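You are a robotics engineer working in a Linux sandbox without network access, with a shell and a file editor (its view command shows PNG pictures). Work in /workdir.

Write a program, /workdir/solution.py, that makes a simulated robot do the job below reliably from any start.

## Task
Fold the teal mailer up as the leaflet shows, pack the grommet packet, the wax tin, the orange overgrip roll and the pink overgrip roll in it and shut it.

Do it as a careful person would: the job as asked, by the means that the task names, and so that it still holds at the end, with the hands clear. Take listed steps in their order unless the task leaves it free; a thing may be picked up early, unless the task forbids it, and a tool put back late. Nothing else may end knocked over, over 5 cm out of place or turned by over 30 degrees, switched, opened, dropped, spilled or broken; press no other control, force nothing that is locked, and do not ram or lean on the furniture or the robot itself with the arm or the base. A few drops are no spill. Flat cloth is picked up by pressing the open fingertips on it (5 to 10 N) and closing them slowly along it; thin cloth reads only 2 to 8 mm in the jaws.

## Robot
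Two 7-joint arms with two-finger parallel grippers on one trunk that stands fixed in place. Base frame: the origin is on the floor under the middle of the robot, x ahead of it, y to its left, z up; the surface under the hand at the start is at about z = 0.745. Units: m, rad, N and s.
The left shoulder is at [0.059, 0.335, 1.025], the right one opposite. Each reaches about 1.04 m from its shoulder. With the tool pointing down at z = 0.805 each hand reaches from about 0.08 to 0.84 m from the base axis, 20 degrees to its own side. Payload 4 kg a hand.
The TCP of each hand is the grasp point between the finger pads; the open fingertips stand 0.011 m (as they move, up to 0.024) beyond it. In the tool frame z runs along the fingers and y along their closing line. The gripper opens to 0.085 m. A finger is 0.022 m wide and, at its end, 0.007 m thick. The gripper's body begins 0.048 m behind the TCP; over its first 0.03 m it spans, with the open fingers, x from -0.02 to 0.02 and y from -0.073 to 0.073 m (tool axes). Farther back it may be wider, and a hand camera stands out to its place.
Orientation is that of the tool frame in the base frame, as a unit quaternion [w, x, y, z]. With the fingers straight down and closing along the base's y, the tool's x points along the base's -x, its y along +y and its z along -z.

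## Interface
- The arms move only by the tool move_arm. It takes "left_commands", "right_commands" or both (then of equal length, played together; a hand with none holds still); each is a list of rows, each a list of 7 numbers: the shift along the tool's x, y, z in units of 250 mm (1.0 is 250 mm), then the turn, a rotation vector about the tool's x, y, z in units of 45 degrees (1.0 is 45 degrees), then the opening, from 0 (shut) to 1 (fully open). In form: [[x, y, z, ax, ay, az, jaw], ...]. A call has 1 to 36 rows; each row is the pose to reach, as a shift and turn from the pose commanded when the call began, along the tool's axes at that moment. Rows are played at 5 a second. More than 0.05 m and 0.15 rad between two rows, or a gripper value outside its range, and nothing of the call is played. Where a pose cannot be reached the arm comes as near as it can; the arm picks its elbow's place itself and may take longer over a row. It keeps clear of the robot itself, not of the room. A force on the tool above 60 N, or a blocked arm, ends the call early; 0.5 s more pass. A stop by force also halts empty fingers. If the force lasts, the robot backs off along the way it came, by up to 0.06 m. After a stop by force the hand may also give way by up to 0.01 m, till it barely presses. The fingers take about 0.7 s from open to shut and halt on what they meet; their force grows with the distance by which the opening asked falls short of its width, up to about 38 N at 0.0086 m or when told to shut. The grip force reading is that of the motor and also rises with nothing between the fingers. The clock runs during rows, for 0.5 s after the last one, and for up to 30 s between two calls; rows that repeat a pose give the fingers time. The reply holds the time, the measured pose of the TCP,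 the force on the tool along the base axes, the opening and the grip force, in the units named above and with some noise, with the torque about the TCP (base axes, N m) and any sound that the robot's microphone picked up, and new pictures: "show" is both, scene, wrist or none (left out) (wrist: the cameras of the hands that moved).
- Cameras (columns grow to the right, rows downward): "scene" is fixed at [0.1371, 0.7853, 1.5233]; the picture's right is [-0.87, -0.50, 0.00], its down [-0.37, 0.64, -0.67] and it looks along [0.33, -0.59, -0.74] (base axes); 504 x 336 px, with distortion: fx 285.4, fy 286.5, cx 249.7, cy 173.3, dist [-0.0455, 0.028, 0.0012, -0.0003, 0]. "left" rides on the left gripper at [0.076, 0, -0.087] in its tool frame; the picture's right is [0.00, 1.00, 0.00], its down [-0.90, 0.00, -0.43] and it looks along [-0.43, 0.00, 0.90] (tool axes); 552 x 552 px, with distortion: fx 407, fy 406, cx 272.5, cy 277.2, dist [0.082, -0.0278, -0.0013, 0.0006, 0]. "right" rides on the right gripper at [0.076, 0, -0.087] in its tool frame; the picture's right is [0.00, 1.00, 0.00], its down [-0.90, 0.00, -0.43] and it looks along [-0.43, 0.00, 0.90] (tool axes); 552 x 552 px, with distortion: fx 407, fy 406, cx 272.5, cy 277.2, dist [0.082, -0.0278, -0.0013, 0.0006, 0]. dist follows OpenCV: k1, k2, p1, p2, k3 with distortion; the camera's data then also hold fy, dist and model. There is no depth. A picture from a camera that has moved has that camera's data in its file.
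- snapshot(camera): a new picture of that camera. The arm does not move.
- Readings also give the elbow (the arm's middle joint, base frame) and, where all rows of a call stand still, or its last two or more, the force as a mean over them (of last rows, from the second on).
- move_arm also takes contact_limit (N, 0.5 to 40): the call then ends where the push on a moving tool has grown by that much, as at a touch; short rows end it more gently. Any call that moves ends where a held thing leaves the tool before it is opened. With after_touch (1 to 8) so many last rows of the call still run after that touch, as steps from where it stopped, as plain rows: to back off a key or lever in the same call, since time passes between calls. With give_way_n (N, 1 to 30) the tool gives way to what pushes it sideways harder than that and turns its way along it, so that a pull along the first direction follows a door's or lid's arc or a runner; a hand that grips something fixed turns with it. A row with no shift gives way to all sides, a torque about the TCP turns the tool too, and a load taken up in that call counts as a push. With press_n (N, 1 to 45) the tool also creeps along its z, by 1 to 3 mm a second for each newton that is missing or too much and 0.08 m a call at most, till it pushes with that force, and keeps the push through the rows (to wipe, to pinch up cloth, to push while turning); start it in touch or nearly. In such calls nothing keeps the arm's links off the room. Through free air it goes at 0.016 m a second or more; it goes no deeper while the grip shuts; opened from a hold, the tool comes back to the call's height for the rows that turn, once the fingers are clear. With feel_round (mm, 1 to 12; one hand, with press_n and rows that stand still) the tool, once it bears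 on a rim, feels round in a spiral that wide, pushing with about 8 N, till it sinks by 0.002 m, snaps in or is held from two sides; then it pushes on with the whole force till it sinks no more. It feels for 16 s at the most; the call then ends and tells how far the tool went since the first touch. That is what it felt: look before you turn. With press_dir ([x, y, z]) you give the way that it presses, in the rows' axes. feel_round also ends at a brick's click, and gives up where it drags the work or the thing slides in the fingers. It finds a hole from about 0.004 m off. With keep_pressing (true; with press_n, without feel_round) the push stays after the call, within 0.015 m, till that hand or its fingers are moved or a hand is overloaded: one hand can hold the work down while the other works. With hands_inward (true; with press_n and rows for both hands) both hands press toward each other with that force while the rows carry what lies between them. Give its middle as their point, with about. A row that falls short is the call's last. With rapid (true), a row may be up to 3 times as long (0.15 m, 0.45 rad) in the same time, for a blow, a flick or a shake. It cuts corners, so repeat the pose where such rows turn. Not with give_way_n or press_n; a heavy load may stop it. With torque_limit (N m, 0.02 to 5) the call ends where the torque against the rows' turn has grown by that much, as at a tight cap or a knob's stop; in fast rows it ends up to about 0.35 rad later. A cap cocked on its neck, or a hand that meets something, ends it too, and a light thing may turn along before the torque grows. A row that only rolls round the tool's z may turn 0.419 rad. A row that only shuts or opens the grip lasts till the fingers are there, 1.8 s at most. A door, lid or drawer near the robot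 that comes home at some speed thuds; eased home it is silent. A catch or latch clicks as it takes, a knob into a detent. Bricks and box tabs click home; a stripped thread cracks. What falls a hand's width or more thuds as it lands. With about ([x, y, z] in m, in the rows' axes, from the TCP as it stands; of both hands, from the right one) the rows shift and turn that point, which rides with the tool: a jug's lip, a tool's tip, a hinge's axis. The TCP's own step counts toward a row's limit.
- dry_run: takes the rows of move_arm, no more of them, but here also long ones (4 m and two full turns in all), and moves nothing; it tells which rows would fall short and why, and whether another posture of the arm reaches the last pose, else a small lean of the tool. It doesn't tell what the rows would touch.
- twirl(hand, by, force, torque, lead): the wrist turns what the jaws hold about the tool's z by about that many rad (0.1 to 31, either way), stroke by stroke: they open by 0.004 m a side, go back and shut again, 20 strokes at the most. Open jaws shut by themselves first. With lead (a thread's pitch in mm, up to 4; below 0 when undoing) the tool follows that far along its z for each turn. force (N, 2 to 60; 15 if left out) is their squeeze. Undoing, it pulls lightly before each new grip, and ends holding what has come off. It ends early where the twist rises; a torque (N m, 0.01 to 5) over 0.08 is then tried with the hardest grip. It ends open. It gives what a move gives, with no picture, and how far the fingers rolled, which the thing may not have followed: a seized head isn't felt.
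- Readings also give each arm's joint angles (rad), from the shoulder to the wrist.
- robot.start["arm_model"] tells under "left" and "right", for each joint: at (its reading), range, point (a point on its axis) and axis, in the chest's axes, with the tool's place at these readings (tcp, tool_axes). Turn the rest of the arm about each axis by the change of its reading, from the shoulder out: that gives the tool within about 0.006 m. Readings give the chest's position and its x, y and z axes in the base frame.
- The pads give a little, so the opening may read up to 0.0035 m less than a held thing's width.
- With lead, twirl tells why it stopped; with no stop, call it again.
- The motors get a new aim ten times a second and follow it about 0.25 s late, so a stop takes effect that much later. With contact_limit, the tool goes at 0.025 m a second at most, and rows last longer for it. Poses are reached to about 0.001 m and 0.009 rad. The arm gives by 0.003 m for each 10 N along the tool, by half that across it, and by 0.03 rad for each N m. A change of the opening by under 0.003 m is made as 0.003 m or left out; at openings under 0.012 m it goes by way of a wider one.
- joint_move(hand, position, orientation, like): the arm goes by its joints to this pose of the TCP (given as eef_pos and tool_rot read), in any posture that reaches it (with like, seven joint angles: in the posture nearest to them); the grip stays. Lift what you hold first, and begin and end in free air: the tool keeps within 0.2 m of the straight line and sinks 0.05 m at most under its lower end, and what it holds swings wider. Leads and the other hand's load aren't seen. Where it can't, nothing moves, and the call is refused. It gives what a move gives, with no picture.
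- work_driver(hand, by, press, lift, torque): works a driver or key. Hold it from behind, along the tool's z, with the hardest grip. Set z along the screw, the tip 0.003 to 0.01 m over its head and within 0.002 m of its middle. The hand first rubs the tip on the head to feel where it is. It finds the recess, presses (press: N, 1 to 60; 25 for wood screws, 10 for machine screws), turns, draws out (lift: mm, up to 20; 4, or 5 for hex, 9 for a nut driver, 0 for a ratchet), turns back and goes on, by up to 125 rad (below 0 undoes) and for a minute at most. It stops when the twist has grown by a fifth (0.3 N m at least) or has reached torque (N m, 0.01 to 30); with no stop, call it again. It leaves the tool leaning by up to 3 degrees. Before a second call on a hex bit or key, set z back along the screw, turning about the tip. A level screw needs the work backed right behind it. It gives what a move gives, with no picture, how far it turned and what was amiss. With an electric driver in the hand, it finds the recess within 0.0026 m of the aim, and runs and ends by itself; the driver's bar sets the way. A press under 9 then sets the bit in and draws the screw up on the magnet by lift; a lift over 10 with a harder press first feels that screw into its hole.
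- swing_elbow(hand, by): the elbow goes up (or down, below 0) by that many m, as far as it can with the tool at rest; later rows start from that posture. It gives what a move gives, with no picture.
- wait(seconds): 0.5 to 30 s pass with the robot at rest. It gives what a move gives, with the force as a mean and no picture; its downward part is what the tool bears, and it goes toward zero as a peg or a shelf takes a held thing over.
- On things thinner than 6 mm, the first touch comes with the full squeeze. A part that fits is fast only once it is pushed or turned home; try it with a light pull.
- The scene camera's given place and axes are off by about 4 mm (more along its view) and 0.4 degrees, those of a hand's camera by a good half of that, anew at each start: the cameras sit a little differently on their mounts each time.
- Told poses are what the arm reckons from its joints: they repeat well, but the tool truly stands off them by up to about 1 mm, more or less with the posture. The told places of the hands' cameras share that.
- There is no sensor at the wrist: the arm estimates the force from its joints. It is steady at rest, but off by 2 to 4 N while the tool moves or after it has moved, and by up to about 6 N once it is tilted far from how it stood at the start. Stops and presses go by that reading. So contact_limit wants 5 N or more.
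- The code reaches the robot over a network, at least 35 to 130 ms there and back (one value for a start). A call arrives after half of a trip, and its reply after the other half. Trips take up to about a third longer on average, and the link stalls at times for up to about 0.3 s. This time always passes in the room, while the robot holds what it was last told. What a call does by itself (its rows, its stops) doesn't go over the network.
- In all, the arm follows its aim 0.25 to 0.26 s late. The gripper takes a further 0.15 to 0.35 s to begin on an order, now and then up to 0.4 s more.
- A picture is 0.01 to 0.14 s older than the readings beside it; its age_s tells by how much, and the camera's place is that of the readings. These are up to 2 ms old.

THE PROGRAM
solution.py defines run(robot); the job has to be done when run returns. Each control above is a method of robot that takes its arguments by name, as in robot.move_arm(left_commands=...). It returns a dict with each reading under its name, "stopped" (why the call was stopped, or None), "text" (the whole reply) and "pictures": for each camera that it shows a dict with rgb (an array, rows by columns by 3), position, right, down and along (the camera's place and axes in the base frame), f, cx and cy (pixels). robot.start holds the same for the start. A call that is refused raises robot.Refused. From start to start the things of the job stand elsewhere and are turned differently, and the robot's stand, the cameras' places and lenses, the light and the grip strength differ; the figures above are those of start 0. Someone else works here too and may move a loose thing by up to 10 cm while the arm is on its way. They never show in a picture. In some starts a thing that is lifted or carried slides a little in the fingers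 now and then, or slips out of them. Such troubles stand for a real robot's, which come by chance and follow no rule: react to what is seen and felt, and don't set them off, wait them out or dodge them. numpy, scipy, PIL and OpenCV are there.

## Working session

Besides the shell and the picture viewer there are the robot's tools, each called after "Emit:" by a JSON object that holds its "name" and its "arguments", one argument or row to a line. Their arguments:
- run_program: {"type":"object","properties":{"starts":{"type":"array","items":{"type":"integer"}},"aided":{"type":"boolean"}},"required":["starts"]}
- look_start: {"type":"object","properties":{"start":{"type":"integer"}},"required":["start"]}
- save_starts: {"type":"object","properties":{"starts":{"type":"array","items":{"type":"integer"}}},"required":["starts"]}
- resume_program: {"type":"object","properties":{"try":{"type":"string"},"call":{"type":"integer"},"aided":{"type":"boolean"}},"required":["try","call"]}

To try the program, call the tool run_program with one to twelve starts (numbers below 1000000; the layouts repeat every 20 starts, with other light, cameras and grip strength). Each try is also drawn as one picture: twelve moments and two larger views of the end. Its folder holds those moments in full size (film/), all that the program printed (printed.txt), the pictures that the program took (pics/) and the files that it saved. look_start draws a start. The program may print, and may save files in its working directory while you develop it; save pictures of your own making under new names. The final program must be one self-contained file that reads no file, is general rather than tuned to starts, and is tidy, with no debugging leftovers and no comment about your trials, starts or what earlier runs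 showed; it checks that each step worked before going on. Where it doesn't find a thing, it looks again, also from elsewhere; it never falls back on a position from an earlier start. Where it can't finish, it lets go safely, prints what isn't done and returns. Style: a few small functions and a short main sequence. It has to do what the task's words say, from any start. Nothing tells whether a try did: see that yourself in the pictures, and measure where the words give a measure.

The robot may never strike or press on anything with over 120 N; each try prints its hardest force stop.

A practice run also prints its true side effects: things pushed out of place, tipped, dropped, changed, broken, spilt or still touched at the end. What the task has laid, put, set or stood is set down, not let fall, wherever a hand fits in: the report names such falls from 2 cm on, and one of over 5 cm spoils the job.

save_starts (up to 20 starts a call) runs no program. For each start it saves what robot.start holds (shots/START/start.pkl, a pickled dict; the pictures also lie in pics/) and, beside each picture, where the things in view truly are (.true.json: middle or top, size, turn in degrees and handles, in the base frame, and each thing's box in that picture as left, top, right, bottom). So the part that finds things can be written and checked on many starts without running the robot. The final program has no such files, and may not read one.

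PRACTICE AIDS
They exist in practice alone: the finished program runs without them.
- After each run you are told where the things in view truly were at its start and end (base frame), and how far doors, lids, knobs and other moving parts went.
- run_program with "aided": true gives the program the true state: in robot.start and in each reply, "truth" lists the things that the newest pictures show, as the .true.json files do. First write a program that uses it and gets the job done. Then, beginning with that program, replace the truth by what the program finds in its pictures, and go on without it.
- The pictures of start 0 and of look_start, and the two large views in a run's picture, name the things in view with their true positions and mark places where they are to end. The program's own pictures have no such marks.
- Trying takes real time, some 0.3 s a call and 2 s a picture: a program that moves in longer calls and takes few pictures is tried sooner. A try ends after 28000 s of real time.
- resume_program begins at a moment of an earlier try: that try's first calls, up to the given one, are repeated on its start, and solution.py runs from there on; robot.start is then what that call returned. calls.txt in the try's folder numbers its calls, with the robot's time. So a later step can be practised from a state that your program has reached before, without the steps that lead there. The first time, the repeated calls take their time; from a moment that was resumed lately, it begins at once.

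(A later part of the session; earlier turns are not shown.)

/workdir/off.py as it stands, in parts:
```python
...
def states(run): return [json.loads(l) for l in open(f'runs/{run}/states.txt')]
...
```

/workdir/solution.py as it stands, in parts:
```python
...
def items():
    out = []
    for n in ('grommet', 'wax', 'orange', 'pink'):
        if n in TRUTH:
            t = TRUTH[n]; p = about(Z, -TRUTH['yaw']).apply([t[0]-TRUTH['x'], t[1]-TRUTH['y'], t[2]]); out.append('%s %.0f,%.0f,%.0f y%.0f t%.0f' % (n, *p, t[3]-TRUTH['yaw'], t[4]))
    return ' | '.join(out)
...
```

```bash
cd /workdir && cp -r src src_054; W=250 ./lg 054_start0 'raise_side|^==' | tail -22; W=250 ./lg 054_start17 'raise_side|crease_top|squeeze|seat|ridge' | head -24
```

```text
==look #97 t=153 cpu=0.5 TRUE x=452 y=315 yaw=-80 B=61 F=68 lbe=-1 lfe=-1 lW=6 rbe=-1 rfe=-1 | ERR x+0.7 y-0.2 yaw+0.5
==look #117 t=191 cpu=0.4 TRUE x=453 y=315 yaw=-80 B=60 F=64 lbe=-1 lfe=-1 lW=6 rbe=77 rfe=78 | ERR x+0.2 y+0.0 yaw+0.4 B-4.7
==look #138 t=233 cpu=0.4 TRUE x=453 y=316 yaw=-80 B=55 F=63 lbe=82 lfe=80 lW=6 rbe=77 rfe=78 | ERR x+0.9 y-0.6 yaw+0.5
==look #165 t=286 cpu=0.5 TRUE x=454 y=317 yaw=-79 B=54 F=63 lbe=82 lfe=80 lW=6 lO=44 lI=22 rbe=77 rfe=78 | ERR x+0.9 y-0.9 yaw-0.4 lT+3.6
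==look #192 t=339 cpu=0.4 TRUE x=456 y=318 yaw=-79 B=54 F=63 lbe=82 lfe=80 lW=6 lO=44 lI=22 rbe=77 rfe=78 rO=42 rT=4 rI=15 | ERR x+0.1 y-0.3 yaw+0.0 lT+3.5 rI+2.9
#193 raise_side:830 L[-223 0 65] d[0.5 -0 0] g20 F[2 0 1] q[-1.538, 1.845, -1.799, 1.309, 0.805, 1.717, 3.058] R[109 6 101] d[0.2 0.5 0.4] g79 F[1 -2 -1] TRUE x=456 y=318 yaw=-79 B=54 F=63 lbe=82 lfe=80 lW=6 lO=44 lI=22 rbe=77 rfe=78 rO=42 rT=4 rI=15
#197 raise_side:832 L[-184 0 43] d[-0.2 0.3 0.1] g20 F[0 0 0] q[-1.541, 1.892, -1.761, 1.421, 0.838, 1.616, 3.016] R[109 6 80] d[-0 0.4 -0] g79 F[0 -1 0] TRUE x=456 y=318 yaw=-79 B=54 F=63 lbe=82 lfe=80 lW=6 lO=44 lI=22 rbe=77 rfe=78 rO=42 rT=4 rI=15
#198 raise_side:833 L[-110 0 65] d[-0.6 0.1 0.3] g47 F[0 -1 0] R[101 0 47] d[-0.4 -0.1 0.8] g16 F[0 -1 4] TRUE x=461 y=308 yaw=-77 B=54 F=63 lbe=82 lfe=87 lO=84 lT=3 lI=24 rbe=90 rfe=78 rO=41 rT=4 rI=15
#199 raise_side:834 R[101 0 31] d[-0.1 0.3 -0.4] g13 F[-1 1 0] TRUE x=484 y=253 yaw=-74 B=61 F=68 lbe=82 lfe=80 lO=48 lT=2 lI=23 rbe=77 rfe=78 rO=40 rT=4 rI=15
==look #215 t=374 cpu=1.9 TRUE x=483 y=252 yaw=-74 B=61 F=68 lbe=82 lfe=80 lW=-3 lO=48 lT=1 lI=23 rbe=77 rfe=78 rO=40 rT=4 rI=15 | ERR x+0.9 y-0.4 yaw-0.2 lW+9.9 lO-4.9 lT+3.2 rfe+2.6 rT-2.9 rI+2.6
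==look #228 t=392 cpu=0.4 TRUE x=450 y=312 yaw=-79 B=60 F=68 lbe=82 lfe=80 lW=5 lO=44 lT=1 lI=23 rbe=77 rfe=78 rO=40 rT=4 rI=15 | ERR x+0.7 y-0.3 yaw+0.4 lT+3.1 rfe+2.6 rT-2.9 rI+2.7
#229 raise_side:830 L[-224 0 65] d[-0 -0.1 0.1] g20 F[1 -1 1] q[-1.562, 1.855, -1.798, 1.351, 0.806, 1.703, 3.039] R[109 5 99] d[-0.2 0.2 0] g67 F[0 -1 -2] TRUE x=450 y=312 yaw=-79 B=60 F=68 lbe=82 lfe=80 lW=5 lO=44 lT=1 lI=23 rbe=77 rfe=78 rO=40 rT=
#233 raise_side:832 L[-183 0 43] d[0.7 0.2 0.4] g20 F[1 1 1] q[-1.562, 1.901, -1.759, 1.464, 0.843, 1.599, 2.995] R[109 5 78] d[-0.3 -0.3 -0.5] g67 F[0 0 0] TRUE x=450 y=312 yaw=-79 B=60 F=68 lbe=82 lfe=80 lW=5 lO=44 lT=1 lI=23 rbe=77 rfe=78 rO=40 rT
#234 raise_side:833 L[-111 0 65] d[-0.7 0.1 0.5] g47 F[0 -1 1] R[101 -1 47] d[0 -0.7 0.5] g15 F[1 -2 3] TRUE x=456 y=302 yaw=-76 B=60 F=68 lbe=82 lfe=87 lW=1 lO=84 lT=2 lI=24 rbe=88 rfe=78 rO=40 rT=4 rI=15
#235 raise_side:834 R[102 -2 27] d[0.7 -1.6 -5] g15 F[-1 -1 -2] TRUE x=462 y=274 yaw=-77 B=73 F=67 lbe=82 lfe=82 lW=1 lO=64 lT=2 lI=24 rbe=80 rfe=78 rO=39 rT=4 rI=15
==look #251 t=426 cpu=1.8 TRUE x=472 y=247 yaw=-76 B=73 F=67 lbe=82 lfe=80 lW=-3 lO=64 lT=1 lI=23 rbe=77 rfe=78 rO=39 rT=4 rI=15 | ERR x+0.5 y-0.9 yaw-0.0 B-12.0 lW+9.4 lO-21.5 lT+3.0 rfe+2.7 rT-3.0 rI+2.6
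==look #264 t=443 cpu=0.4 TRUE x=450 y=314 yaw=-79 B=60 F=67 lbe=82 lfe=80 lW=5 lO=44 lT=1 lI=23 rbe=77 rfe=78 rO=39 rT=4 rI=15 | ERR x+0.2 y-0.9 yaw+0.1 lT+2.8 rfe+2.8 rT-3.0 rI+2.6
#265 raise_side:830 L[-223 0 65] d[0.1 0.1 -0.3] g21 F[1 -1 2] q[-1.557, 1.85, -1.792, 1.337, 0.801, 1.71, 3.053] R[109 4 98] d[-0.2 -0.2 -0.2] g68 F[1 -2 0] TRUE x=450 y=314 yaw=-79 B=60 F=67 lbe=82 lfe=80 lW=5 lO=44 lT=1 lI=23 rbe=77 rfe=78 rO=39 r
#269 raise_side:832 L[-183 0 43] d[0.2 0.4 0.2] g21 F[2 -1 1] q[-1.557, 1.897, -1.754, 1.449, 0.834, 1.607, 3.007] R[109 4 78] d[-0.2 -0.2 -1] g67 F[0 -1 0] TRUE x=450 y=314 yaw=-79 B=60 F=67 lbe=82 lfe=80 lW=5 lO=44 lT=1 lI=23 rbe=77 rfe=78 rO=39 rT
#270 raise_side:833 L[-110 0 65] d[0 0.3 0.1] g47 F[-2 -1 0] R[101 0 47] d[-0.4 -0.2 0.8] g15 F[0 0 3] TRUE x=455 y=306 yaw=-77 B=60 F=67 lbe=82 lfe=88 lO=85 lT=3 lI=24 rbe=88 rfe=78 rO=39 rT=4 rI=15
#271 raise_side:834 R[102 -1 28] d[1.4 -1.4 -3.7] g16 F[0 1 -3] TRUE x=457 y=296 yaw=-77 B=60 F=67 lbe=82 lfe=85 lW=-4 lO=79 lT=3 lI=24 rbe=82 rfe=78 rO=39 rT=4 rI=15
==look #287 t=475 cpu=1.8 TRUE x=475 y=254 yaw=-73 B=60 F=69 lbe=82 lfe=80 lW=-4 lO=79 lT=1 lI=23 rbe=77 rfe=78 rO=39 rT=4 rI=15 | ERR x+0.9 y-0.4 yaw-0.0 lW+9.0 lO-36.2 lT+2.9 rfe+2.7 rT-3.2 rI+2.5
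--- 054_start17
#191 raise_side:830 L[-224 0 65] d[-0.2 -0.3 0.1] g21 F[1 -1 0] q[-1.532, 1.847, -1.805, 1.302, 0.81, 1.724, 3.06] R[109 6 100] d[-0.1 0.5 -0.9] g78 F[0 1 0] TRUE x=456 y=317 yaw=-79 B=54 F=62 lbe=79 lfe=79 lW=6 lO=43 lT=4 lI=18 rbe=81 rfe=78 rO=42 r
#195 raise_side:832 L[-184 0 43] d[-0.5 -0.2 0.6] g21 F[0 -1 1] q[-1.536, 1.894, -1.766, 1.417, 0.841, 1.623, 3.016] R[109 5 81] d[-0.2 0.3 0.7] g78 F[-1 0 -2] TRUE x=456 y=317 yaw=-79 B=54 F=62 lbe=79 lfe=79 lW=6 lO=43 lT=4 lI=18 rbe=81 rfe=78 rO=42
#196 raise_side:833 L[-111 0 65] d[-1 0 0.4] g45 F[-1 -1 1] R[100 1 51] d[-1.2 1.4 4.8] g12 F[1 -1 3] TRUE x=456 y=317 yaw=-79 B=54 F=62 lbe=90 lfe=90 lW=6 lO=89 lT=6 lI=19 rbe=89 rfe=85 rO=42 rT=2 rI=14
#197 raise_side:834 R[98 2 46] d[-2.9 2.5 14.1] g15 F[1 0 15] TRUE x=456 y=317 yaw=-79 B=54 F=62 lbe=90 lfe=90 lW=6 lO=89 lT=6 lI=20 rbe=91 rfe=86 rO=32 rT=2 rI=14
#198 crease_top:844 L[-96 0 51] d[-0.7 0.4 4.6] g46 F[-1 -1 10] Rhold F[0 2 15] TRUE x=456 y=317 yaw=-79 B=54 F=62 lbe=90 lfe=90 lW=6 lO=90 lT=44 lI=42 rbe=91 rfe=86 rO=31 rT=2 rI=14
#199 crease_top:845 R[101 1 53] d[-0.2 1 1.7] g12 F[1 3 1] TRUE x=456 y=317 yaw=-79 B=54 F=62 lbe=90 lfe=90 lW=6 lO=90 lT=51 lI=41 rbe=88 rfe=84 rO=31 rT=2 rI=14
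#200 crease_top:846 L[-95 0 35] d[-0.3 0.4 11.4] g52 F[3 -1 25] Rhold F[1 3 1] TRUE x=456 y=317 yaw=-79 B=54 F=62 lbe=90 lfe=90 lW=6 lO=90 lT=91 lI=33 rbe=88 rfe=84 rO=31 rT=2 rI=14
#201 crease_top:849 R[97 2 46] d[-3.5 1.8 14.2] g15 F[1 2 15] TRUE x=456 y=317 yaw=-79 B=54 F=62 lbe=90 lfe=90 lW=6 lO=90 lT=99 lI=27 rbe=91 rfe=87 rO=31 rT=2 rI=14
#202 crease_top:850 L[-97 0 41] d[-1.5 -0.4 2] g55 F[1 -2 2] Rhold F[2 1 15] TRUE x=456 y=317 yaw=-79 B=54 F=62 lbe=90 lfe=89 lW=6 lO=86 lT=78 lI=26 rbe=90 rfe=86 rO=31 rT=2 rI=14
#204 squeeze_side:857 L[-88 0 15] d[0.2 0.2 1.5] g33 F[-2 1 3] Rhold F[2 1 15]
#205 squeeze_side:861 L[-100 0 14] d[-0.1 0.2 0.6] g9 F[0 1 2] Rhold F[1 1 15]
#206 seat_tabs:872 L[-106 0 10] d[1.9 0.1 1.7] g15 F[2 0 2] R[96 2 44] d[-4.5 1.7 12.7] g17 F[-1 2 15] heard: click, click
#207 press_ridge:878 L[-104 0 89] d[-0.3 -0.1 0.6] g36 F[-1 0 -1] Rhold F[-1 2 14]
#208 press_ridge:881 L[-101 0 74] d[0.1 -0.4 0.5] g0 F[-1 0 0] Rhold F[-1 2 14]
#209 press_ridge:884 L[-101 0 65] d[0.3 -0.2 12.9] g0 F[-2 -6 30] Rhold F[-2 3 14]
#210 press_ridge:885 L[-101 0 86] d[-0.1 0 0.5] g0 F[-1 1 -1] Rhold F[-1 2 14]
#211 press_ridge:888 L[-161 -19 150] d[-0.1 1 -0.2] g0 F[-1 -1 0] Rhold F[-1 2 14]
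#219 raise_side:824 L[-33 -4 43] d[0.3 0.5 0.1] g0 F[0 -1 1] R[223 0 66] d[-0.3 -0.4 0.7] g21 F[4 1 -2] TRUE x=456 y=318 yaw=-79 B=91 F=90 L=-1 lbe=90 lfe=90 lW=-3 lO=90 lT=94 lI=85 rbe=90 rfe=84 rO=31 rT=2 rI=14
#226 raise_side:827 Lhold F[-1 -6 37] R[110 0 65] d[-0.1 -0.1 0.9] g47 F[6 0 -1] TRUE x=457 y=318 yaw=-79 B=90 F=87 L=-1 lbe=90 lfe=90 lW=-3 lO=90 lT=94 lI=86 rbe=90 rfe=90 rO=90 rT=7 rI=20
#227 crease_top:844 Lhold F[-1 -6 36] R[95 0 50] d[0.1 0 3.7] g48 F[7 -2 3] TRUE x=457 y=318 yaw=-79 B=90 F=87 L=-1 lbe=90 lfe=90 lW=-3 lO=90 lT=94 lI=86 rbe=90 rfe=90 rO=90 rT=49 rI=36
#228 crease_top:845 L[-33 -4 7] d[1.8 1 14.5] g0 F[-1 -6 36] TRUE x=457 y=318 yaw=-79 B=90 F=87 L=-1 lbe=90 lfe=90 lW=-3 lO=90 lT=94 lI=86 rbe=90 rfe=90 rO=90 rT=50 rI=36
#229 crease_top:846 Lhold F[-1 -6 36] R[93 1 34] d[-1.8 0.7 10.1] g49 F[3 -1 11] TRUE x=457 y=318 yaw=-79 B=90 F=87 L=-1 lbe=90 lfe=90 lW=-3 lO=90 lT=94 lI=86 rbe=90 rfe=90 rO=90 rT=99 rI=24
#230 crease_top:849 L[-33 -4 7] d[1.8 1.1 14.5] g0 F[-1 -6 36] TRUE x=457 y=318 yaw=-79 B=90 F=87 L=-1 lbe=90 lfe=90 lW=-3 lO=90 lT=94 lI=86 rbe=90 rfe=90 rO=90 rT=99 rI=24
```

View /workdir/runs/054_start17/film.png

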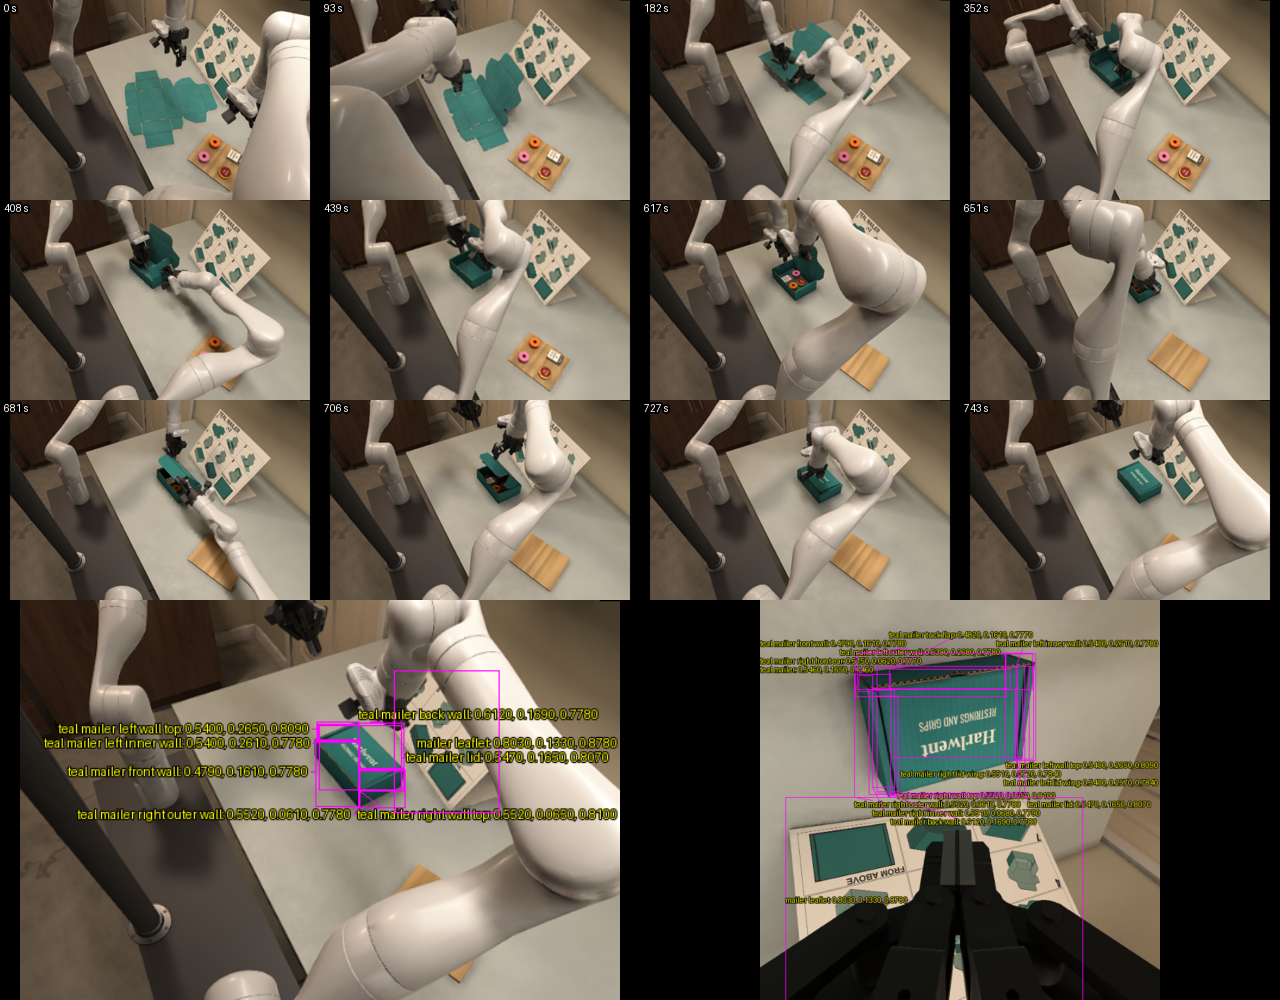

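```bash
cd /workdir && W=200 ./lg 054_start10 'lift_flap|hold:|fold_front|^==' | sed -n '13,50p' | cut -c1-190; W=230 ./lg 054_start10 'raise_side|crease_top|roll_side|squeeze|seat|ridge' | tail -16 | sed 's/TRUE x.* B=/B=/; s/q\[[^]]*\]//'
```

```text
#31 lift_flap:663 L[-142 210 36] d[-7.2 -0.2 1.6] g0 F[-10 0 4] Rhold F[7 -12 37]
#32 lift_flap:664 L[-167 210 6] d[-0.3 -0.1 -0.2] g0 F[1 1 2] Rhold F[7 -12 37]
==look #41 t=73 cpu=0.4 TRUE x=416 y=162 yaw=-86 | ERR x+0.2 y+1.5 yaw-0.5 lW+35.7
#46 hold:589 R[-20 -11 10] d[-0.1 -0.5 -0.3] g0 F[1 0 1]
#47 hold:593 R[-20 -10 8] d[-1.4 0.2 8.4] g0 F[2 -3 12]
#48 hold:593 R[-20 -10 8] d[-2.7 0.9 19.3] g0 F[6 -7 30]
#49 hold:593 R[-20 -10 8] d[-3.3 1.1 23.9] g0 F[8 -8 37]
==look #62 t=116 cpu=0.4 TRUE x=421 y=148 yaw=-77 L=1 lbe=-1 lW=5 rfe=1 | ERR x+0.5 y+1.8 yaw+0.2 B+61.5
==look #75 t=136 cpu=0.4 TRUE x=452 y=311 yaw=-79 B=61 lbe=-1 lW=5 rbe=-1 rfe=1 | ERR x+0.4 y+2.5 yaw-0.1
#76 lift_flap:646 L[15 20 44] d[0.3 0.4 -0.2] g0 F[0 0 3] R[30 -145 35] d[-0.2 -0.1 0.5] g0 F[1 -1 0]
#80 hold:589 L[15 20 12] d[0.4 -0.4 0.2] g0 F[1 0 3]
#81 hold:593 L[15 20 9] d[1.1 -0.3 8.3] g0 F[1 -3 22]
#82 hold:593 L[15 20 8] d[2.4 -0.2 16.8] g0 F[1 -5 42]
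#83 lift_flap:649 Lhold F[0 -5 42] R[30 -145 5] d[-0.5 -0.1 0.4] g0 F[1 -1 0]
#84 lift_flap:650 Lhold F[0 -4 42] R[30 -145 0] d[-0.1 0.2 3] g0 F[2 -2 5]
#85 lift_flap:652 Lhold F[0 -4 42] R[31 -144 0] d[0.7 0.2 0.4] g0 F[1 -1 0]
#86 lift_flap:655 Lhold F[0 -3 41] R[29 -140 0] d[-0.7 -11.6 0.5] g0 F[5 -16 6]
#87 lift_flap:663 Lhold F[0 0 6] R[29 -137 0] d[-1.2 -27.8 -44] g0 F[0 0 1] stopped in row 4 (left hand): the force on the tool passed its limit at 60 N (the readings are from after the stop
==look #98 t=167 cpu=0.4 TRUE x=457 y=313 yaw=-79 B=61 lbe=-1 lW=5 rbe=-1 rfe=1 rO=1 | ERR x-0.0 y+2.5 yaw+0.1
#99 lift_flap:646 L[16 20 45] d[0.5 -0.4 0.3] g0 F[0 1 2] R[30 -145 35] d[0.2 -0.1 -0.3] g0 F[0 -1 0]
#103 hold:589 L[15 20 11] d[0.3 -0.1 -0.1] g0 F[0 0 2]
#104 hold:593 L[15 20 9] d[1.5 0.1 8.2] g0 F[1 -3 22]
#105 hold:593 L[15 20 9] d[2.6 0 16.3] g0 F[1 -5 42]
#106 lift_flap:649 Lhold F[1 -5 42] R[31 -146 5] d[0.5 -0.7 0.4] g0 F[0 0 1]
#107 lift_flap:650 Lhold F[1 -5 41] R[30 -146 0] d[-0.2 -0.6 2.9] g0 F[3 -2 5]
#108 lift_flap:652 Lhold F[1 -5 42] R[30 -145 0] d[-0.1 -1.3 0.3] g0 F[1 -2 3]
#109 lift_flap:655 Lhold F[0 -3 40] R[30 -140 0] d[-0.4 -11.6 0.6] g0 F[6 -15 6]
#110 lift_flap:663 Lhold F[-1 0 8] R[29 -135 13] d[-0.7 -25.7 -31] g0 F[1 0 0] stopped in row 10 (left hand): the force on the tool passed its limit at 60 N (the readings are from after the 
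==look #121 t=198 cpu=0.5 TRUE x=462 y=315 yaw=-79 B=59 F=1 lbe=-1 lW=5 rbe=-1 rfe=1 | ERR x-0.0 y+2.2 yaw+0.4
#122 lift_flap:646 L[15 20 44] d[0.1 -0.2 0.2] g0 F[1 -1 3] R[30 -145 35] d[0.3 0.2 0.2] g0 F[1 -1 1]
#126 hold:589 L[15 20 11] d[0.3 -0.2 -0] g0 F[1 0 2]
#127 hold:593 L[15 20 9] d[1.5 -0.1 8.1] g0 F[1 -4 22]
#128 hold:593 L[15 20 8] d[2.7 -0.1 16.3] g0 F[1 -6 41]
#129 hold:593 L[15 20 8] d[2.9 -0.1 18.3] g0 F[0 -7 46]
#130 lift_flap:649 Lhold F[0 -7 46] R[31 -145 5] d[0.5 -0.2 0.5] g0 F[0 -1 0]
#131 lift_flap:650 Lhold F[0 -7 45] R[30 -146 0] d[-0.2 -0.8 2.8] g0 F[1 -1 6]
#132 lift_flap:652 Lhold F[1 -6 45] R[30 -145 0] d[0 -1.5 0.3] g0 F[0 -1 4]
#133 lift_flap:655 Lhold F[0 -5 44] R[30 -140 0] d[0.1 -12.4 0.6] g0 F[5 -16 6]
#328 press_ridge:884 L[-100 0 65] d[-0.3 0.1 13.2] g0 F[-2 -3 33] Rhold F[-5 0 12]
#329 press_ridge:885 L[-100 0 86] d[-0.1 -0 -0.1] g0 F[-1 3 0] Rhold F[-3 -1 14]
#330 press_ridge:881 L[-100 -35 74] d[0.5 0.2 -0.4] g0 F[-2 1 2] Rhold F[-3 -1 14]
#331 press_ridge:884 L[-100 -34 65] d[0.3 0.6 13.2] g0 F[-2 -5 35] Rhold F[-4 0 13]
#332 press_ridge:885 L[-100 -35 86] d[0.1 0.1 -0] g0 F[-1 1 -1] Rhold F[-3 -1 14]
#333 press_ridge:881 L[-100 30 74] d[-0.4 0.3 0.5] g0 F[-1 2 2] Rhold F[-3 -1 14]
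#334 press_ridge:884 L[-100 30 65] d[0.3 0.1 13.5] g0 F[-3 -3 30] Rhold F[-3 0 13]
#335 press_ridge:885 L[-100 29 86] d[-0.2 -0.6 0.1] g0 F[0 1 -2] Rhold F[-1 -2 14]
#336 press_ridge:888 L[-160 10 150] d[0.2 -0.3 0.3] g0 F[1 2 0] Rhold F[-1 -1 14]
#344 raise_side:830 L[-223 1 64] d[-0.1 0.8 -0.8] g21 F[0 1 4]  R[109 6 99] d[-0.2 0.1 0.6] g67 F[1 -1 0] B=55 F=62 L=-1 lbe=89 lfe=79 lW=-4 lO=48 lT=32 lI=
#348 raise_side:832 L[-183 1 43] d[0 0.7 -0.1] g21 F[-1 0 4]  R[109 6 78] d[0.1 0.1 0.2] g67 F[0 -1 2] B=55 F=62 L=-1 lbe=89 lfe=79 lW=-4 lO=48 lT=32 lI=
#349 raise_side:833 L[-110 0 64] d[-0.1 0.3 -0.6] g46 F[-1 1 3] R[101 0 47] d[-0.3 0.2 0.3] g15 F[0 -2 4] B=55 F=62 L=-1 lbe=89 lfe=79 lW=-4 lO=62 lT=31 lI=70 rbe=91 rfe=79 rO=35 rI=17
#350 raise_side:834 R[101 5 46] d[-0.3 4.6 14.3] g16 F[5 -2 18] B=55 F=62 L=-1 lbe=89 lfe=79 lW=-4 lO=62 lT=31 lI=70 rbe=91 rfe=79 rO=35 rI=17
#351 crease_top:844 L[-95 1 53] d[-0.2 0.6 6.5] g48 F[-1 0 16] Rhold F[4 -1 18] B=55 F=62 L=-1 lbe=89 lfe=85 lW=-4 lO=74 lT=23 lI=74 rbe=91 rfe=79 rO=35 rI=17
#352 crease_top:845 R[101 0 52] d[0.1 -0.1 0.5] g15 F[-1 -1 0] B=55 F=62 L=-1 lbe=89 lfe=86 lW=-4 lO=74 lT=23 lI=74 rbe=87 rfe=79 rO=35 rI=17
#353 crease_top:846 L[-93 1 52] d[1.8 0.7 28.9] g48 F[-1 1 6] Rhold F[0 -1 -1] stopped in row 3 (left hand): the held thing left the tool; the commanded pose is now the measured one B=55 F=68 L=-1 lbe=89 l
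```

```bash
cd /workdir && W=330 ./lg 054_start10 'raise_side|crease_top|roll_side|squeeze|seat|ridge|^==' | sed 's/TRUE x=[0-9]* y=[0-9]* yaw=-[0-9]*//; s/q\[[^]]*\]//; s/lbe=[0-9]* lfe=[0-9]*//' | awk '/#(2[7-9][0-9]|3[0-4][0-9]) /' | grep -v 'ridge:88[1458]' | cut -c1-230; grep -n -E '^ *(87|110|134)\b' runs/054_start10/calls.txt | cut -c1-300; python3 - <<'EOF'
import json
from solution import *
for s in [json.loads(l) for l in open('runs/054_start10/states.txt')][:1]: print({k:round(v,2) for k,v in s['state'].items() if 'camera' in k})
EOF
for s in 0 10 13 17; do ./lg 054_start$s 'lift_flap:(655|663)' | cut -c1-130 | sed -n '5,9p'; done
```

```text
==look #275 t=497 cpu=3.0  B=55 F=62 L=-1  lW=-4 lO=89 lT=51 lI=57 rbe=93 rfe=79 rO=34 rI=17 | ERR x-0.9 y+1.2 yaw-0.3 B+8.1 F+7.8 lbe+8.5 lfe+10.7 lW+9.5 lO-37.0 lT-42.2 lI+40.1 rbe-12.0 rO+8.4
#276 raise_side:830 L[-223 0 64] d[-0 0.4 -0.8] g21 F[1 1 4]  R[110 4 98] d[0.5 -0 0] g62 F[1 0 0]  B=55 F=62 L=-1  lW=-4 lO=48 lT=51 lI=57 rbe=82 rfe=79 rO=34 rI=17
#280 raise_side:832 L[-184 0 43] d[-0.2 0.1 -0.3] g21 F[1 0 4]  R[109 4 78] d[-0 -0 0] g62 F[0 -2 1]  B=55 F=62 L=-1  lW=-4 lO=48 lT=51 lI=57 rbe=82 rfe=79 rO=34 rI=17
#281 raise_side:833 L[-110 0 65] d[-0.5 0.1 0.2] g46 F[-1 0 3] R[100 1 51] d[-0.4 0.8 4.3] g16 F[1 0 6]  B=55 F=62 L=-1  lW=-4 lO=66 lT=51 lI=57 rbe=90 rfe=86 rO=34 rI=17
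#282 raise_side:834 R[99 3 45] d[-1.8 3.1 13.4] g16 F[2 -3 16]  B=55 F=62 L=-1  lW=-4 lO=66 lT=51 lI=57 rbe=91 rfe=87 rO=34 rI=17
#283 crease_top:844 L[-96 0 46] d[-0.6 0.2 -0.2] g46 F[-2 0 4] Rhold F[1 -1 15]  B=55 F=62 L=-1  lW=-4 lO=80 lT=51 lI=57 rbe=91 rfe=87 rO=34 rI=17
#284 crease_top:845 R[101 1 53] d[-0 0.6 1.5] g14 F[2 -1 3]  B=55 F=62 L=-1  lW=-4 lO=79 lT=52 lI=57 rbe=90 rfe=86 rO=34 rI=17
#285 crease_top:846 L[-94 1 34] d[1.6 0.9 10.6] g49 F[4 0 28] Rhold F[1 0 3]  B=55 F=62 L=-1  lW=-4 lO=82 lT=34 lI=94 rbe=90 rfe=85 rO=34 rI=17
#286 crease_top:849 R[98 2 46] d[-2.5 2.4 14.4] g17 F[1 -1 18]  B=55 F=62 L=-1  lW=-4 lO=83 lT=54 lI=75 rbe=93 rfe=87 rO=34 rI=17
#287 crease_top:850 L[-95 0 38] d[0.3 -0.2 -0.7] g46 F[3 0 2] Rhold F[0 -2 17]  B=55 F=62 L=-1  lW=-4 lO=82 lT=54 lI=71 rbe=93 rfe=88 rO=34 rI=17
#288 roll_side:898 L[-89 0 33] d[0.5 0.4 -0.2] g29 F[-2 3 1] Rhold F[0 -1 17]
#289 squeeze_side:857 L[-88 0 13] d[0.3 0.1 0.2] g32 F[-2 2 3] Rhold F[-1 -1 16]
#290 squeeze_side:861 L[-100 1 12] d[-0.1 0.8 -0.9] g9 F[2 3 0] Rhold F[0 -1 16]
#291 seat_tabs:872 L[-104 1 9] d[4.2 0.6 2] g15 F[7 2 6] R[97 2 44] d[-4.1 2.5 12.7] g16 F[-1 0 15]
#292 press_ridge:878 L[-102 0 89] d[-0.1 0.1 0.8] g36 F[0 2 -2] Rhold F[-1 0 15]
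==look #309 t=558 cpu=3.0  B=55 F=62 L=-1  lW=-4 lO=82 lT=48 lI=60 rbe=82 rfe=79 rO=34 rI=17 | ERR x-0.7 y+1.4 yaw-0.1 B+8.4 F+7.6 lbe+8.5 lfe+10.7 lW+9.1 lO-29.8 lT-28.1 lI+27.6 rO+7.7
#310 raise_side:830 L[-223 0 64] d[-0.1 0.3 -0.8] g18 F[1 0 4]  R[109 3 98] d[0.2 -0.3 0.2] g62 F[0 -1 2]  B=55 F=62 L=-1  lW=-4 lO=48 lT=48 lI=60 rbe=82 rfe=79 rO=34 rI=17
#314 raise_side:832 L[-183 0 43] d[0.4 0.4 -0.2] g18 F[0 1 4] R[109 4 77] d[0.1 0 -0.7] g62 F[0 1 1]  B=55 F=62 L=-1  lW=-4 lO=48 lT=48 lI=60 rbe=82 rfe=79 rO=34 rI=17
#315 raise_side:833 L[-110 0 64] d[0.1 0.3 -0.9] g46 F[-1 0 3] R[101 1 51] d[-0.3 1.1 4.5] g15 F[2 -1 7]  B=55 F=62 L=-1  lW=-4 lO=66 lT=48 lI=60 rbe=91 rfe=86 rO=35 rI=17
#316 raise_side:834 R[100 3 45] d[-1.3 2.9 13.8] g16 F[4 -3 19]  B=55 F=62 L=-1  lW=-4 lO=65 lT=48 lI=60 rbe=92 rfe=87 rO=35 rI=17
#317 crease_top:844 L[-95 0 46] d[-0.3 0.3 0.2] g47 F[-1 0 4] Rhold F[3 -2 18]  B=55 F=62 L=-1  lW=-4 lO=78 lT=48 lI=60 rbe=92 rfe=87 rO=35 rI=17
#318 crease_top:845 R[101 1 53] d[0.4 0.7 1.5] g14 F[1 -1 3]  B=55 F=62 L=-1  lW=-4 lO=77 lT=48 lI=60 rbe=91 rfe=86 rO=35 rI=17
#319 crease_top:846 L[-94 1 37] d[1.4 1 13.1] g50 F[4 0 31] Rhold F[1 0 3]  B=55 F=62 L=-1  lW=-4 lO=79 lT=30 lI=93 rbe=90 rfe=85 rO=35 rI=17
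#320 crease_top:849 R[98 5 49] d[-3.3 5.3 17.8] g15 F[1 0 21]  B=55 F=62 L=-1  lW=-4 lO=81 lT=29 lI=97 rbe=94 rfe=89 rO=35 rI=17
#321 crease_top:850 L[-94 0 38] d[1.5 0.2 -0.6] g47 F[4 0 4] Rhold F[2 -2 16]  B=55 F=62 L=-1  lW=-4 lO=80 lT=46 lI=78 rbe=94 rfe=88 rO=35 rI=17
#322 roll_side:898 L[-90 0 35] d[-0.4 0.4 1.5] g28 F[0 1 4] Rhold F[1 -2 15]
#323 squeeze_side:857 L[-88 0 13] d[0.4 0.4 -0.1] g32 F[0 3 2] Rhold F[1 -2 15]
#324 squeeze_side:861 L[-100 0 13] d[-0.1 0.2 -0.3] g9 F[0 2 0] Rhold F[0 -1 13]
#325 seat_tabs:872 L[-105 1 10] d[2.9 0.6 2.2] g15 F[6 0 6] R[96 1 44] d[-5.2 1.1 12.3] g16 F[-2 -1 13]
#326 press_ridge:878 L[-103 0 88] d[-0.2 0.5 0] g36 F[-1 2 0] Rhold F[0 -3 14]
==look #343 t=620 cpu=3.0  B=55 F=62 L=-1  lW=-4 lO=80 lT=32 lI=71 rbe=82 rfe=79 rO=35 rI=17 | ERR x-0.7 y+1.8 yaw+0.1 B+4.8 F+7.5 lfe+10.7 lW+8.7 lO-29.2 lT-13.8 lI+12.8 rO+7.0
#344 raise_side:830 L[-223 1 64] d[-0.1 0.8 -0.8] g21 F[0 1 4]  R[109 6 99] d[-0.2 0.1 0.6] g67 F[1 -1 0]  B=55 F=62 L=-1  lW=-4 lO=48 lT=32 lI=71 rbe=82 rfe=79 rO=35 rI=17
#348 raise_side:832 L[-183 1 43] d[0 0.7 -0.1] g21 F[-1 0 4]  R[109 6 78] d[0.1 0.1 0.2] g67 F[0 -1 2]  B=55 F=62 L=-1  lW=-4 lO=48 lT=32 lI=71 rbe=82 rfe=79 rO=35 rI=17
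#349 raise_side:833 L[-110 0 64] d[-0.1 0.3 -0.6] g46 F[-1 1 3] R[101 0 47] d[-0.3 0.2 0.3] g15 F[0 -2 4]  B=55 F=62 L=-1  lW=-4 lO=62 lT=31 lI=70 rbe=91 rfe=79 rO=35 rI=17
87:87 151.8 s move_arm
110:110 183.8 s move_arm
134:134 218.0 s move_arm
{'left camera 0': -0.27, 'left camera 1': 0.61, 'left camera 2': -2.24, 'left camera 3': 0.0, 'left camera 4': -0.06, 'left camera 5': -0.04, 'right camera 0': -1.51, 'right camera 1': -0.01, 'right camera 2': -6.1, 'right camera 3': -0.07, 'right camera 4': 0.12, 'right camera 5': 0.05}
#86 lift_flap:663 Lhold F[-1 -2 38] R[28 -116 47] d[-2.2 -7 2.6] g0 F[0 -9 4]
#150 lift_flap:655 L[-247 0 1] d[-7.1 -0.2 1.7] g0 F[-9 1 1] Rhold F[9 -10 35]
#151 lift_flap:663 L[-224 0 50] d[-4.3 -0.3 2.9] g0 F[-6 -1 5] Rhold F[9 -10 34]
#176 lift_flap:655 Lhold F[-2 -7 39] R[244 -1 0] d[4.9 -0.6 0.5] g0 F[6 -1 0]
#177 lift_flap:655 Lhold F[0 -5 37] R[244 -1 0] d[6.4 -0.7 0.6] g0 F[9 -3 2]
#86 lift_flap:655 Lhold F[0 -3 41] R[29 -140 0] d[-0.7 -11.6 0.5] g0 F[5 -16 6]
#87 lift_flap:663 Lhold F[0 0 6] R[29 -137 0] d[-1.2 -27.8 -44] g0 F[0 0 1] stopped in row 4 (left hand): the force on the tool pa
#109 lift_flap:655 Lhold F[0 -3 40] R[30 -140 0] d[-0.4 -11.6 0.6] g0 F[6 -15 6]
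#110 lift_flap:663 Lhold F[-1 0 8] R[29 -135 13] d[-0.7 -25.7 -31] g0 F[1 0 0] stopped in row 10 (left hand): the force on the too
#133 lift_flap:655 Lhold F[0 -5 44] R[30 -140 0] d[0.1 -12.4 0.6] g0 F[5 -16 6]
#86 lift_flap:663 Lhold F[-1 -3 42] R[29 -118 47] d[-0.7 -8.3 2.5] g0 F[4 -13 3]
#150 lift_flap:655 L[-245 0 0] d[-5.9 0.1 0.2] g0 F[-8 1 2] Rhold F[7 -13 38]
#151 lift_flap:663 L[-224 0 49] d[-4 0.4 2.4] g0 F[-9 -1 8] Rhold F[7 -13 38]
#176 lift_flap:655 Lhold F[0 -6 36] R[245 -1 0] d[5.7 -1 0.2] g0 F[9 -1 0]
#177 lift_flap:663 Lhold F[-1 -6 36] R[225 0 48] d[5 0.1 1.4] g0 F[6 -2 4]
#85 lift_flap:663 Lhold F[0 -2 41] R[28 -115 45] d[-2 -6.2 1] g0 F[0 -8 2]
#149 lift_flap:655 L[-245 0 0] d[-5.9 -0.3 0.7] g0 F[-10 0 1] Rhold F[9 -10 34]
#150 lift_flap:663 L[-224 0 49] d[-4.3 -0 2.2] g0 F[-8 -1 5] Rhold F[9 -9 33]
#175 lift_flap:655 Lhold F[1 -5 35] R[246 1 0] d[6 0.8 0.2] g0 F[9 0 4]
#176 lift_flap:663 Lhold F[1 -5 35] R[224 2 48] d[4 1.7 1] g0 F[7 0 2]
```

```bash
cd /workdir && W=330 ./lg 054_start10 'raise_side|crease_top|roll_side|squeeze|seat|ridge|^==' | sed 's/q\[[^]]*\]//; s/lbe=[0-9]* lfe=[0-9]*//' | awk '/#(2[3-6][0-9]|27[0-4]) /' | cut -c1-250; W=330 ./lg 054_start13 'raise_side|crease_top|roll_side|squeeze|seat|ridge:884' | sed 's/q\[[^]]*\]//; s/TRUE x=[0-9]* y=[0-9]* yaw=-[0-9]*//; s/lbe=[0-9]* lfe=[0-9]*//' | cut -c1-200 | sed -n '4,40p'
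```

```text
==look #241 t=434 cpu=0.4 TRUE x=468 y=320 yaw=-78 B=55 F=62  lW=5 lO=43 lT=3 lI=17 rbe=82 rfe=79 rO=43 rI=18 | ERR x-0.3 y+2.0 yaw+0.3
#242 raise_side:830 L[-223 0 65] d[0.3 -0.2 -0.3] g21 F[0 -1 3]  R[109 4 101] d[-0 0.1 0.3] g78 F[0 -1 1] TRUE x=468 y=320 yaw=-78 B=55 F=62  lW=5 lO=43 lT=3 lI=17 rbe=82 rfe=79 rO=43 rI=18
#246 raise_side:832 L[-183 0 43] d[0.2 -0.2 -0.1] g21 F[0 1 3]  R[109 4 80] d[-0 0.1 -0.2] g78 F[1 0 0] TRUE x=468 y=320 yaw=-78 B=55 F=62  lW=5 lO=43 lT=3 lI=17 rbe=82 rfe=79 rO=43 rI=18
#247 raise_side:833 L[-110 0 65] d[-0.2 -0.4 0.4] g46 F[-2 0 4] R[100 1 51] d[-0.6 1.2 4.4] g12 F[1 -1 6] TRUE x=468 y=320 yaw=-78 B=55 F=62  lW=5 lO=89 lT=6 lI=19 rbe=91 rfe=85 rO=43 rI=18
#248 raise_side:834 R[98 3 45] d[-2.6 2.7 13.9] g14 F[0 -2 16] TRUE x=468 y=320 yaw=-78 B=55 F=62  lW=-4 lO=89 lT=6 lI=19 rbe=92 rfe=87 rO=34 rI=18
#249 crease_top:844 L[-95 0 51] d[0.4 0.1 4.5] g47 F[0 0 13] Rhold F[-1 0 16] TRUE x=468 y=320 yaw=-78 B=55 F=62  lW=-4 lO=90 lT=40 lI=46 rbe=93 rfe=87 rO=34 rI=18
#250 crease_top:845 R[102 1 53] d[0.9 0.8 1] g12 F[1 0 3] TRUE x=468 y=320 yaw=-78 B=55 F=62  lW=-4 lO=90 lT=45 lI=46 rbe=89 rfe=85 rO=34 rI=18
#251 crease_top:846 L[-94 0 35] d[0.7 0.1 11.9] g49 F[2 -1 27] Rhold F[1 0 3] TRUE x=468 y=320 yaw=-78 B=55 F=62  lW=-4 lO=89 lT=94 lI=32 rbe=90 rfe=86 rO=34 rI=18
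#252 crease_top:849 R[98 2 45] d[-3.1 2.1 13.9] g14 F[0 -1 18] TRUE x=468 y=320 yaw=-78 B=55 F=62  lW=-4 lO=90 lT=98 lI=30 rbe=93 rfe=89 rO=34 rI=18
#253 crease_top:850 L[-97 0 40] d[-1.3 -0.3 1] g52 F[1 0 2] Rhold F[0 0 18] TRUE x=468 y=320 yaw=-78 B=55 F=62  lW=-4 lO=89 lT=90 lI=24 rbe=93 rfe=89 rO=34 rI=18
#254 roll_side:898 L[-89 0 34] d[0.8 -0.1 1.2] g29 F[0 3 4] Rhold F[0 0 18]
#255 squeeze_side:857 L[-87 0 13] d[1 -0.3 0.4] g32 F[1 1 3] Rhold F[0 0 18]
#256 squeeze_side:861 L[-100 0 13] d[0.2 0.1 0.4] g9 F[1 3 2] Rhold F[0 -2 17]
#257 seat_tabs:872 L[-105 0 10] d[2.9 -0 1.6] g15 F[4 1 5] R[96 1 44] d[-4.7 1.2 12.4] g14 F[-2 -1 16]
#258 press_ridge:878 L[-103 0 88] d[-0.4 -0.1 0.1] g36 F[-1 1 0] Rhold F[-1 -1 16]
#259 press_ridge:881 L[-100 0 74] d[-0.2 0.3 0.3] g0 F[0 0 1] Rhold F[-1 -1 16]
#260 press_ridge:884 L[-101 1 65] d[-0.9 0.5 13.3] g0 F[-5 -5 31] Rhold F[-3 1 15]
#261 press_ridge:885 L[-100 1 86] d[-0.3 0.7 0.2] g0 F[1 2 0] Rhold F[-2 -1 16]
#262 press_ridge:881 L[-100 -35 74] d[-0 -0.1 0.5] g0 F[0 2 2] Rhold F[-2 -1 16]
#263 press_ridge:884 L[-101 -35 65] d[-0.7 0.4 13.2] g0 F[-3 -4 32] Rhold F[-3 0 15]
#264 press_ridge:885 L[-100 -35 86] d[-0.5 0 0.4] g0 F[0 1 0] Rhold F[-2 -1 16]
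#265 press_ridge:881 L[-100 30 75] d[0.2 0.2 0.6] g0 F[-1 0 2] Rhold F[-2 -1 16]
#266 press_ridge:884 L[-99 30 65] d[0.4 0.2 13.2] g0 F[-4 -6 30] Rhold F[-3 0 15]
#267 press_ridge:885 L[-100 30 86] d[0.3 -0.4 0.4] g0 F[0 0 0] Rhold F[-1 -1 16]
#268 press_ridge:888 L[-159 10 150] d[0.7 -0 -0] g0 F[1 1 -1] Rhold F[-1 -1 16]
#197 raise_side:833 L[-111 0 65] d[-0.8 0 0.2] g47 F[-3 -2 1] R[100 1 50] d[-0.7 1.3 3.8] g12 F[0 -1 4]  B=54 F=62  lW=6 lO=90 lT=7 lI=16 rbe=89 rfe=85 rO=42 rT=7 rI=12
#198 raise_side:834 R[98 2 44] d[-3.2 1.7 12.7] g14 F[0 -2 15]  B=54 F=62  lW=-6 lO=90 lT=7 lI=16 rbe=91 rfe=87 rO=30 rT=7 rI=12
#199 crease_top:844 L[-96 0 51] d[-1.1 0.4 5.2] g48 F[-3 0 9] Rhold F[-1 0 15]  B=54 F=62  lW=-6 lO=90 lT=47 lI=33 rbe=92 rfe=87 rO=30 rT=7 rI=12
#200 crease_top:845 R[101 1 53] d[0.4 0.7 1.1] g12 F[0 0 0]  B=54 F=62  lW=-6 lO=90 lT=54 lI=32 rbe=88 rfe=85 rO=31 rT=7 rI=12
#201 crease_top:846 L[-95 1 36] d[0.3 0.5 12.3] g50 F[0 -2 26] Rhold F[0 1 -1]  B=54 F=62  lW=-6 lO=90 lT=93 lI=30 rbe=88 rfe=84 rO=31 rT=7 rI=12
#202 crease_top:849 R[97 4 48] d[-3.4 3.8 16.7] g13 F[0 1 16]  B=54 F=62  lW=-6 lO=90 lT=99 lI=24 rbe=91 rfe=88 rO=31 rT=7 rI=12
#203 crease_top:850 L[-95 0 40] d[0.3 -0.3 1.1] g46 F[-1 0 4] Rhold F[1 -3 14]  B=54 F=62  lW=-6 lO=90 lT=94 lI=20 rbe=91 rfe=88 rO=31 rT=7 rI=12
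#204 roll_side:898 L[-90 0 35] d[-0.4 -0 1.5] g29 F[-1 0 4] Rhold F[0 -3 14]
#205 squeeze_side:857 L[-88 0 14] d[-0.1 -0.4 1.1] g32 F[-1 -3 6] Rhold F[0 -2 14]
#206 squeeze_side:861 L[-100 0 13] d[-0.6 0.2 0.5] g9 F[0 -1 6] Rhold F[0 -2 13]
#207 seat_tabs:872 L[-106 0 10] d[2.6 -0.2 2] g15 F[3 -1 7] R[97 1 44] d[-4.4 1.2 12.4] g14 F[-1 -1 12]
#210 press_ridge:884 L[-100 0 65] d[1.4 -0.4 12.7] g0 F[-2 -7 30] Rhold F[-1 0 12] heard: click, click
#220 raise_side:824 L[-34 -6 42] d[-0.9 -0.6 -0.8] g0 F[-1 -1 2] R[224 0 64] d[-0.2 0.3 -0.2] g20 F[0 1 0]  B=91 F=91 L=-1  lW=-3 lO=90 lT=93 lI=86 rbe=91 rfe=87 rO=31 rT=7 rI=12
#227 raise_side:827 Lhold F[-4 -4 37] R[110 0 65] d[0.2 0.2 0.7] g46 F[0 0 1]  B=91 F=91 L=-1  lW=-3 lO=90 lT=93 lI=86 rbe=90 rfe=90 rO=90 rT=10 rI=14
#228 crease_top:844 Lhold F[-5 -4 36] R[95 0 51] d[-0.4 -0.2 4.8] g47 F[3 -1 5]  B=91 F=91 L=-1  lW=-3 lO=90 lT=93 lI=86 rbe=90 rfe=90 rO=90 rT=54 rI=26
#229 crease_top:845 L[-33 -4 7] d[1.3 0.5 14.2] g0 F[-5 -4 37]  B=91 F=91 L=-1  lW=-3 lO=90 lT=93 lI=86 rbe=90 rfe=90 rO=90 rT=54 rI=26
#230 crease_top:846 Lhold F[-4 -4 36] R[93 0 35] d[-1.9 0.1 11.1] g48 F[1 -1 14]  B=91 F=91 L=-1  lW=-3 lO=90 lT=93 lI=86 rbe=90 rfe=90 rO=90 rT=99 rI=23
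#231 crease_top:849 L[-33 -4 7] d[1.3 0.5 14.2] g0 F[-4 -4 36]  B=91 F=91 L=-1  lW=-3 lO=90 lT=93 lI=86 rbe=90 rfe=90 rO=90 rT=99 rI=23
#232 crease_top:850 Lhold F[-4 -4 37] R[95 0 41] d[-0.3 -0.4 1.8] g47 F[-1 1 2]  B=91 F=91 L=-1  lW=-3 lO=90 lT=93 lI=86 rbe=90 rfe=90 rO=87 rT=90 rI=19
#233 roll_side:898 Lhold F[-3 -4 36] R[90 0 35] d[0.3 -0.4 2.1] g30 F[-1 0 3]
#234 squeeze_side:857 Lhold F[-3 -3 36] R[88 -1 16] d[-0.3 -0.5 3.4] g34 F[0 -3 3]
#235 squeeze_side:861 Lhold F[-3 -3 36] R[100 0 15] d[0.1 0.4 2] g9 F[-1 1 5]
#236 seat_tabs:872 L[-33 -4 7] d[1.4 0.9 14.2] g0 F[-3 -4 36] R[103 -1 14] d[-4.5 -0.9 3.8] g15 F[-7 1 3] heard: click, click
#239 press_ridge:884 Lhold F[-3 -3 36] R[97 1 66] d[-1 0.7 13.6] g0 F[2 -5 17]
```

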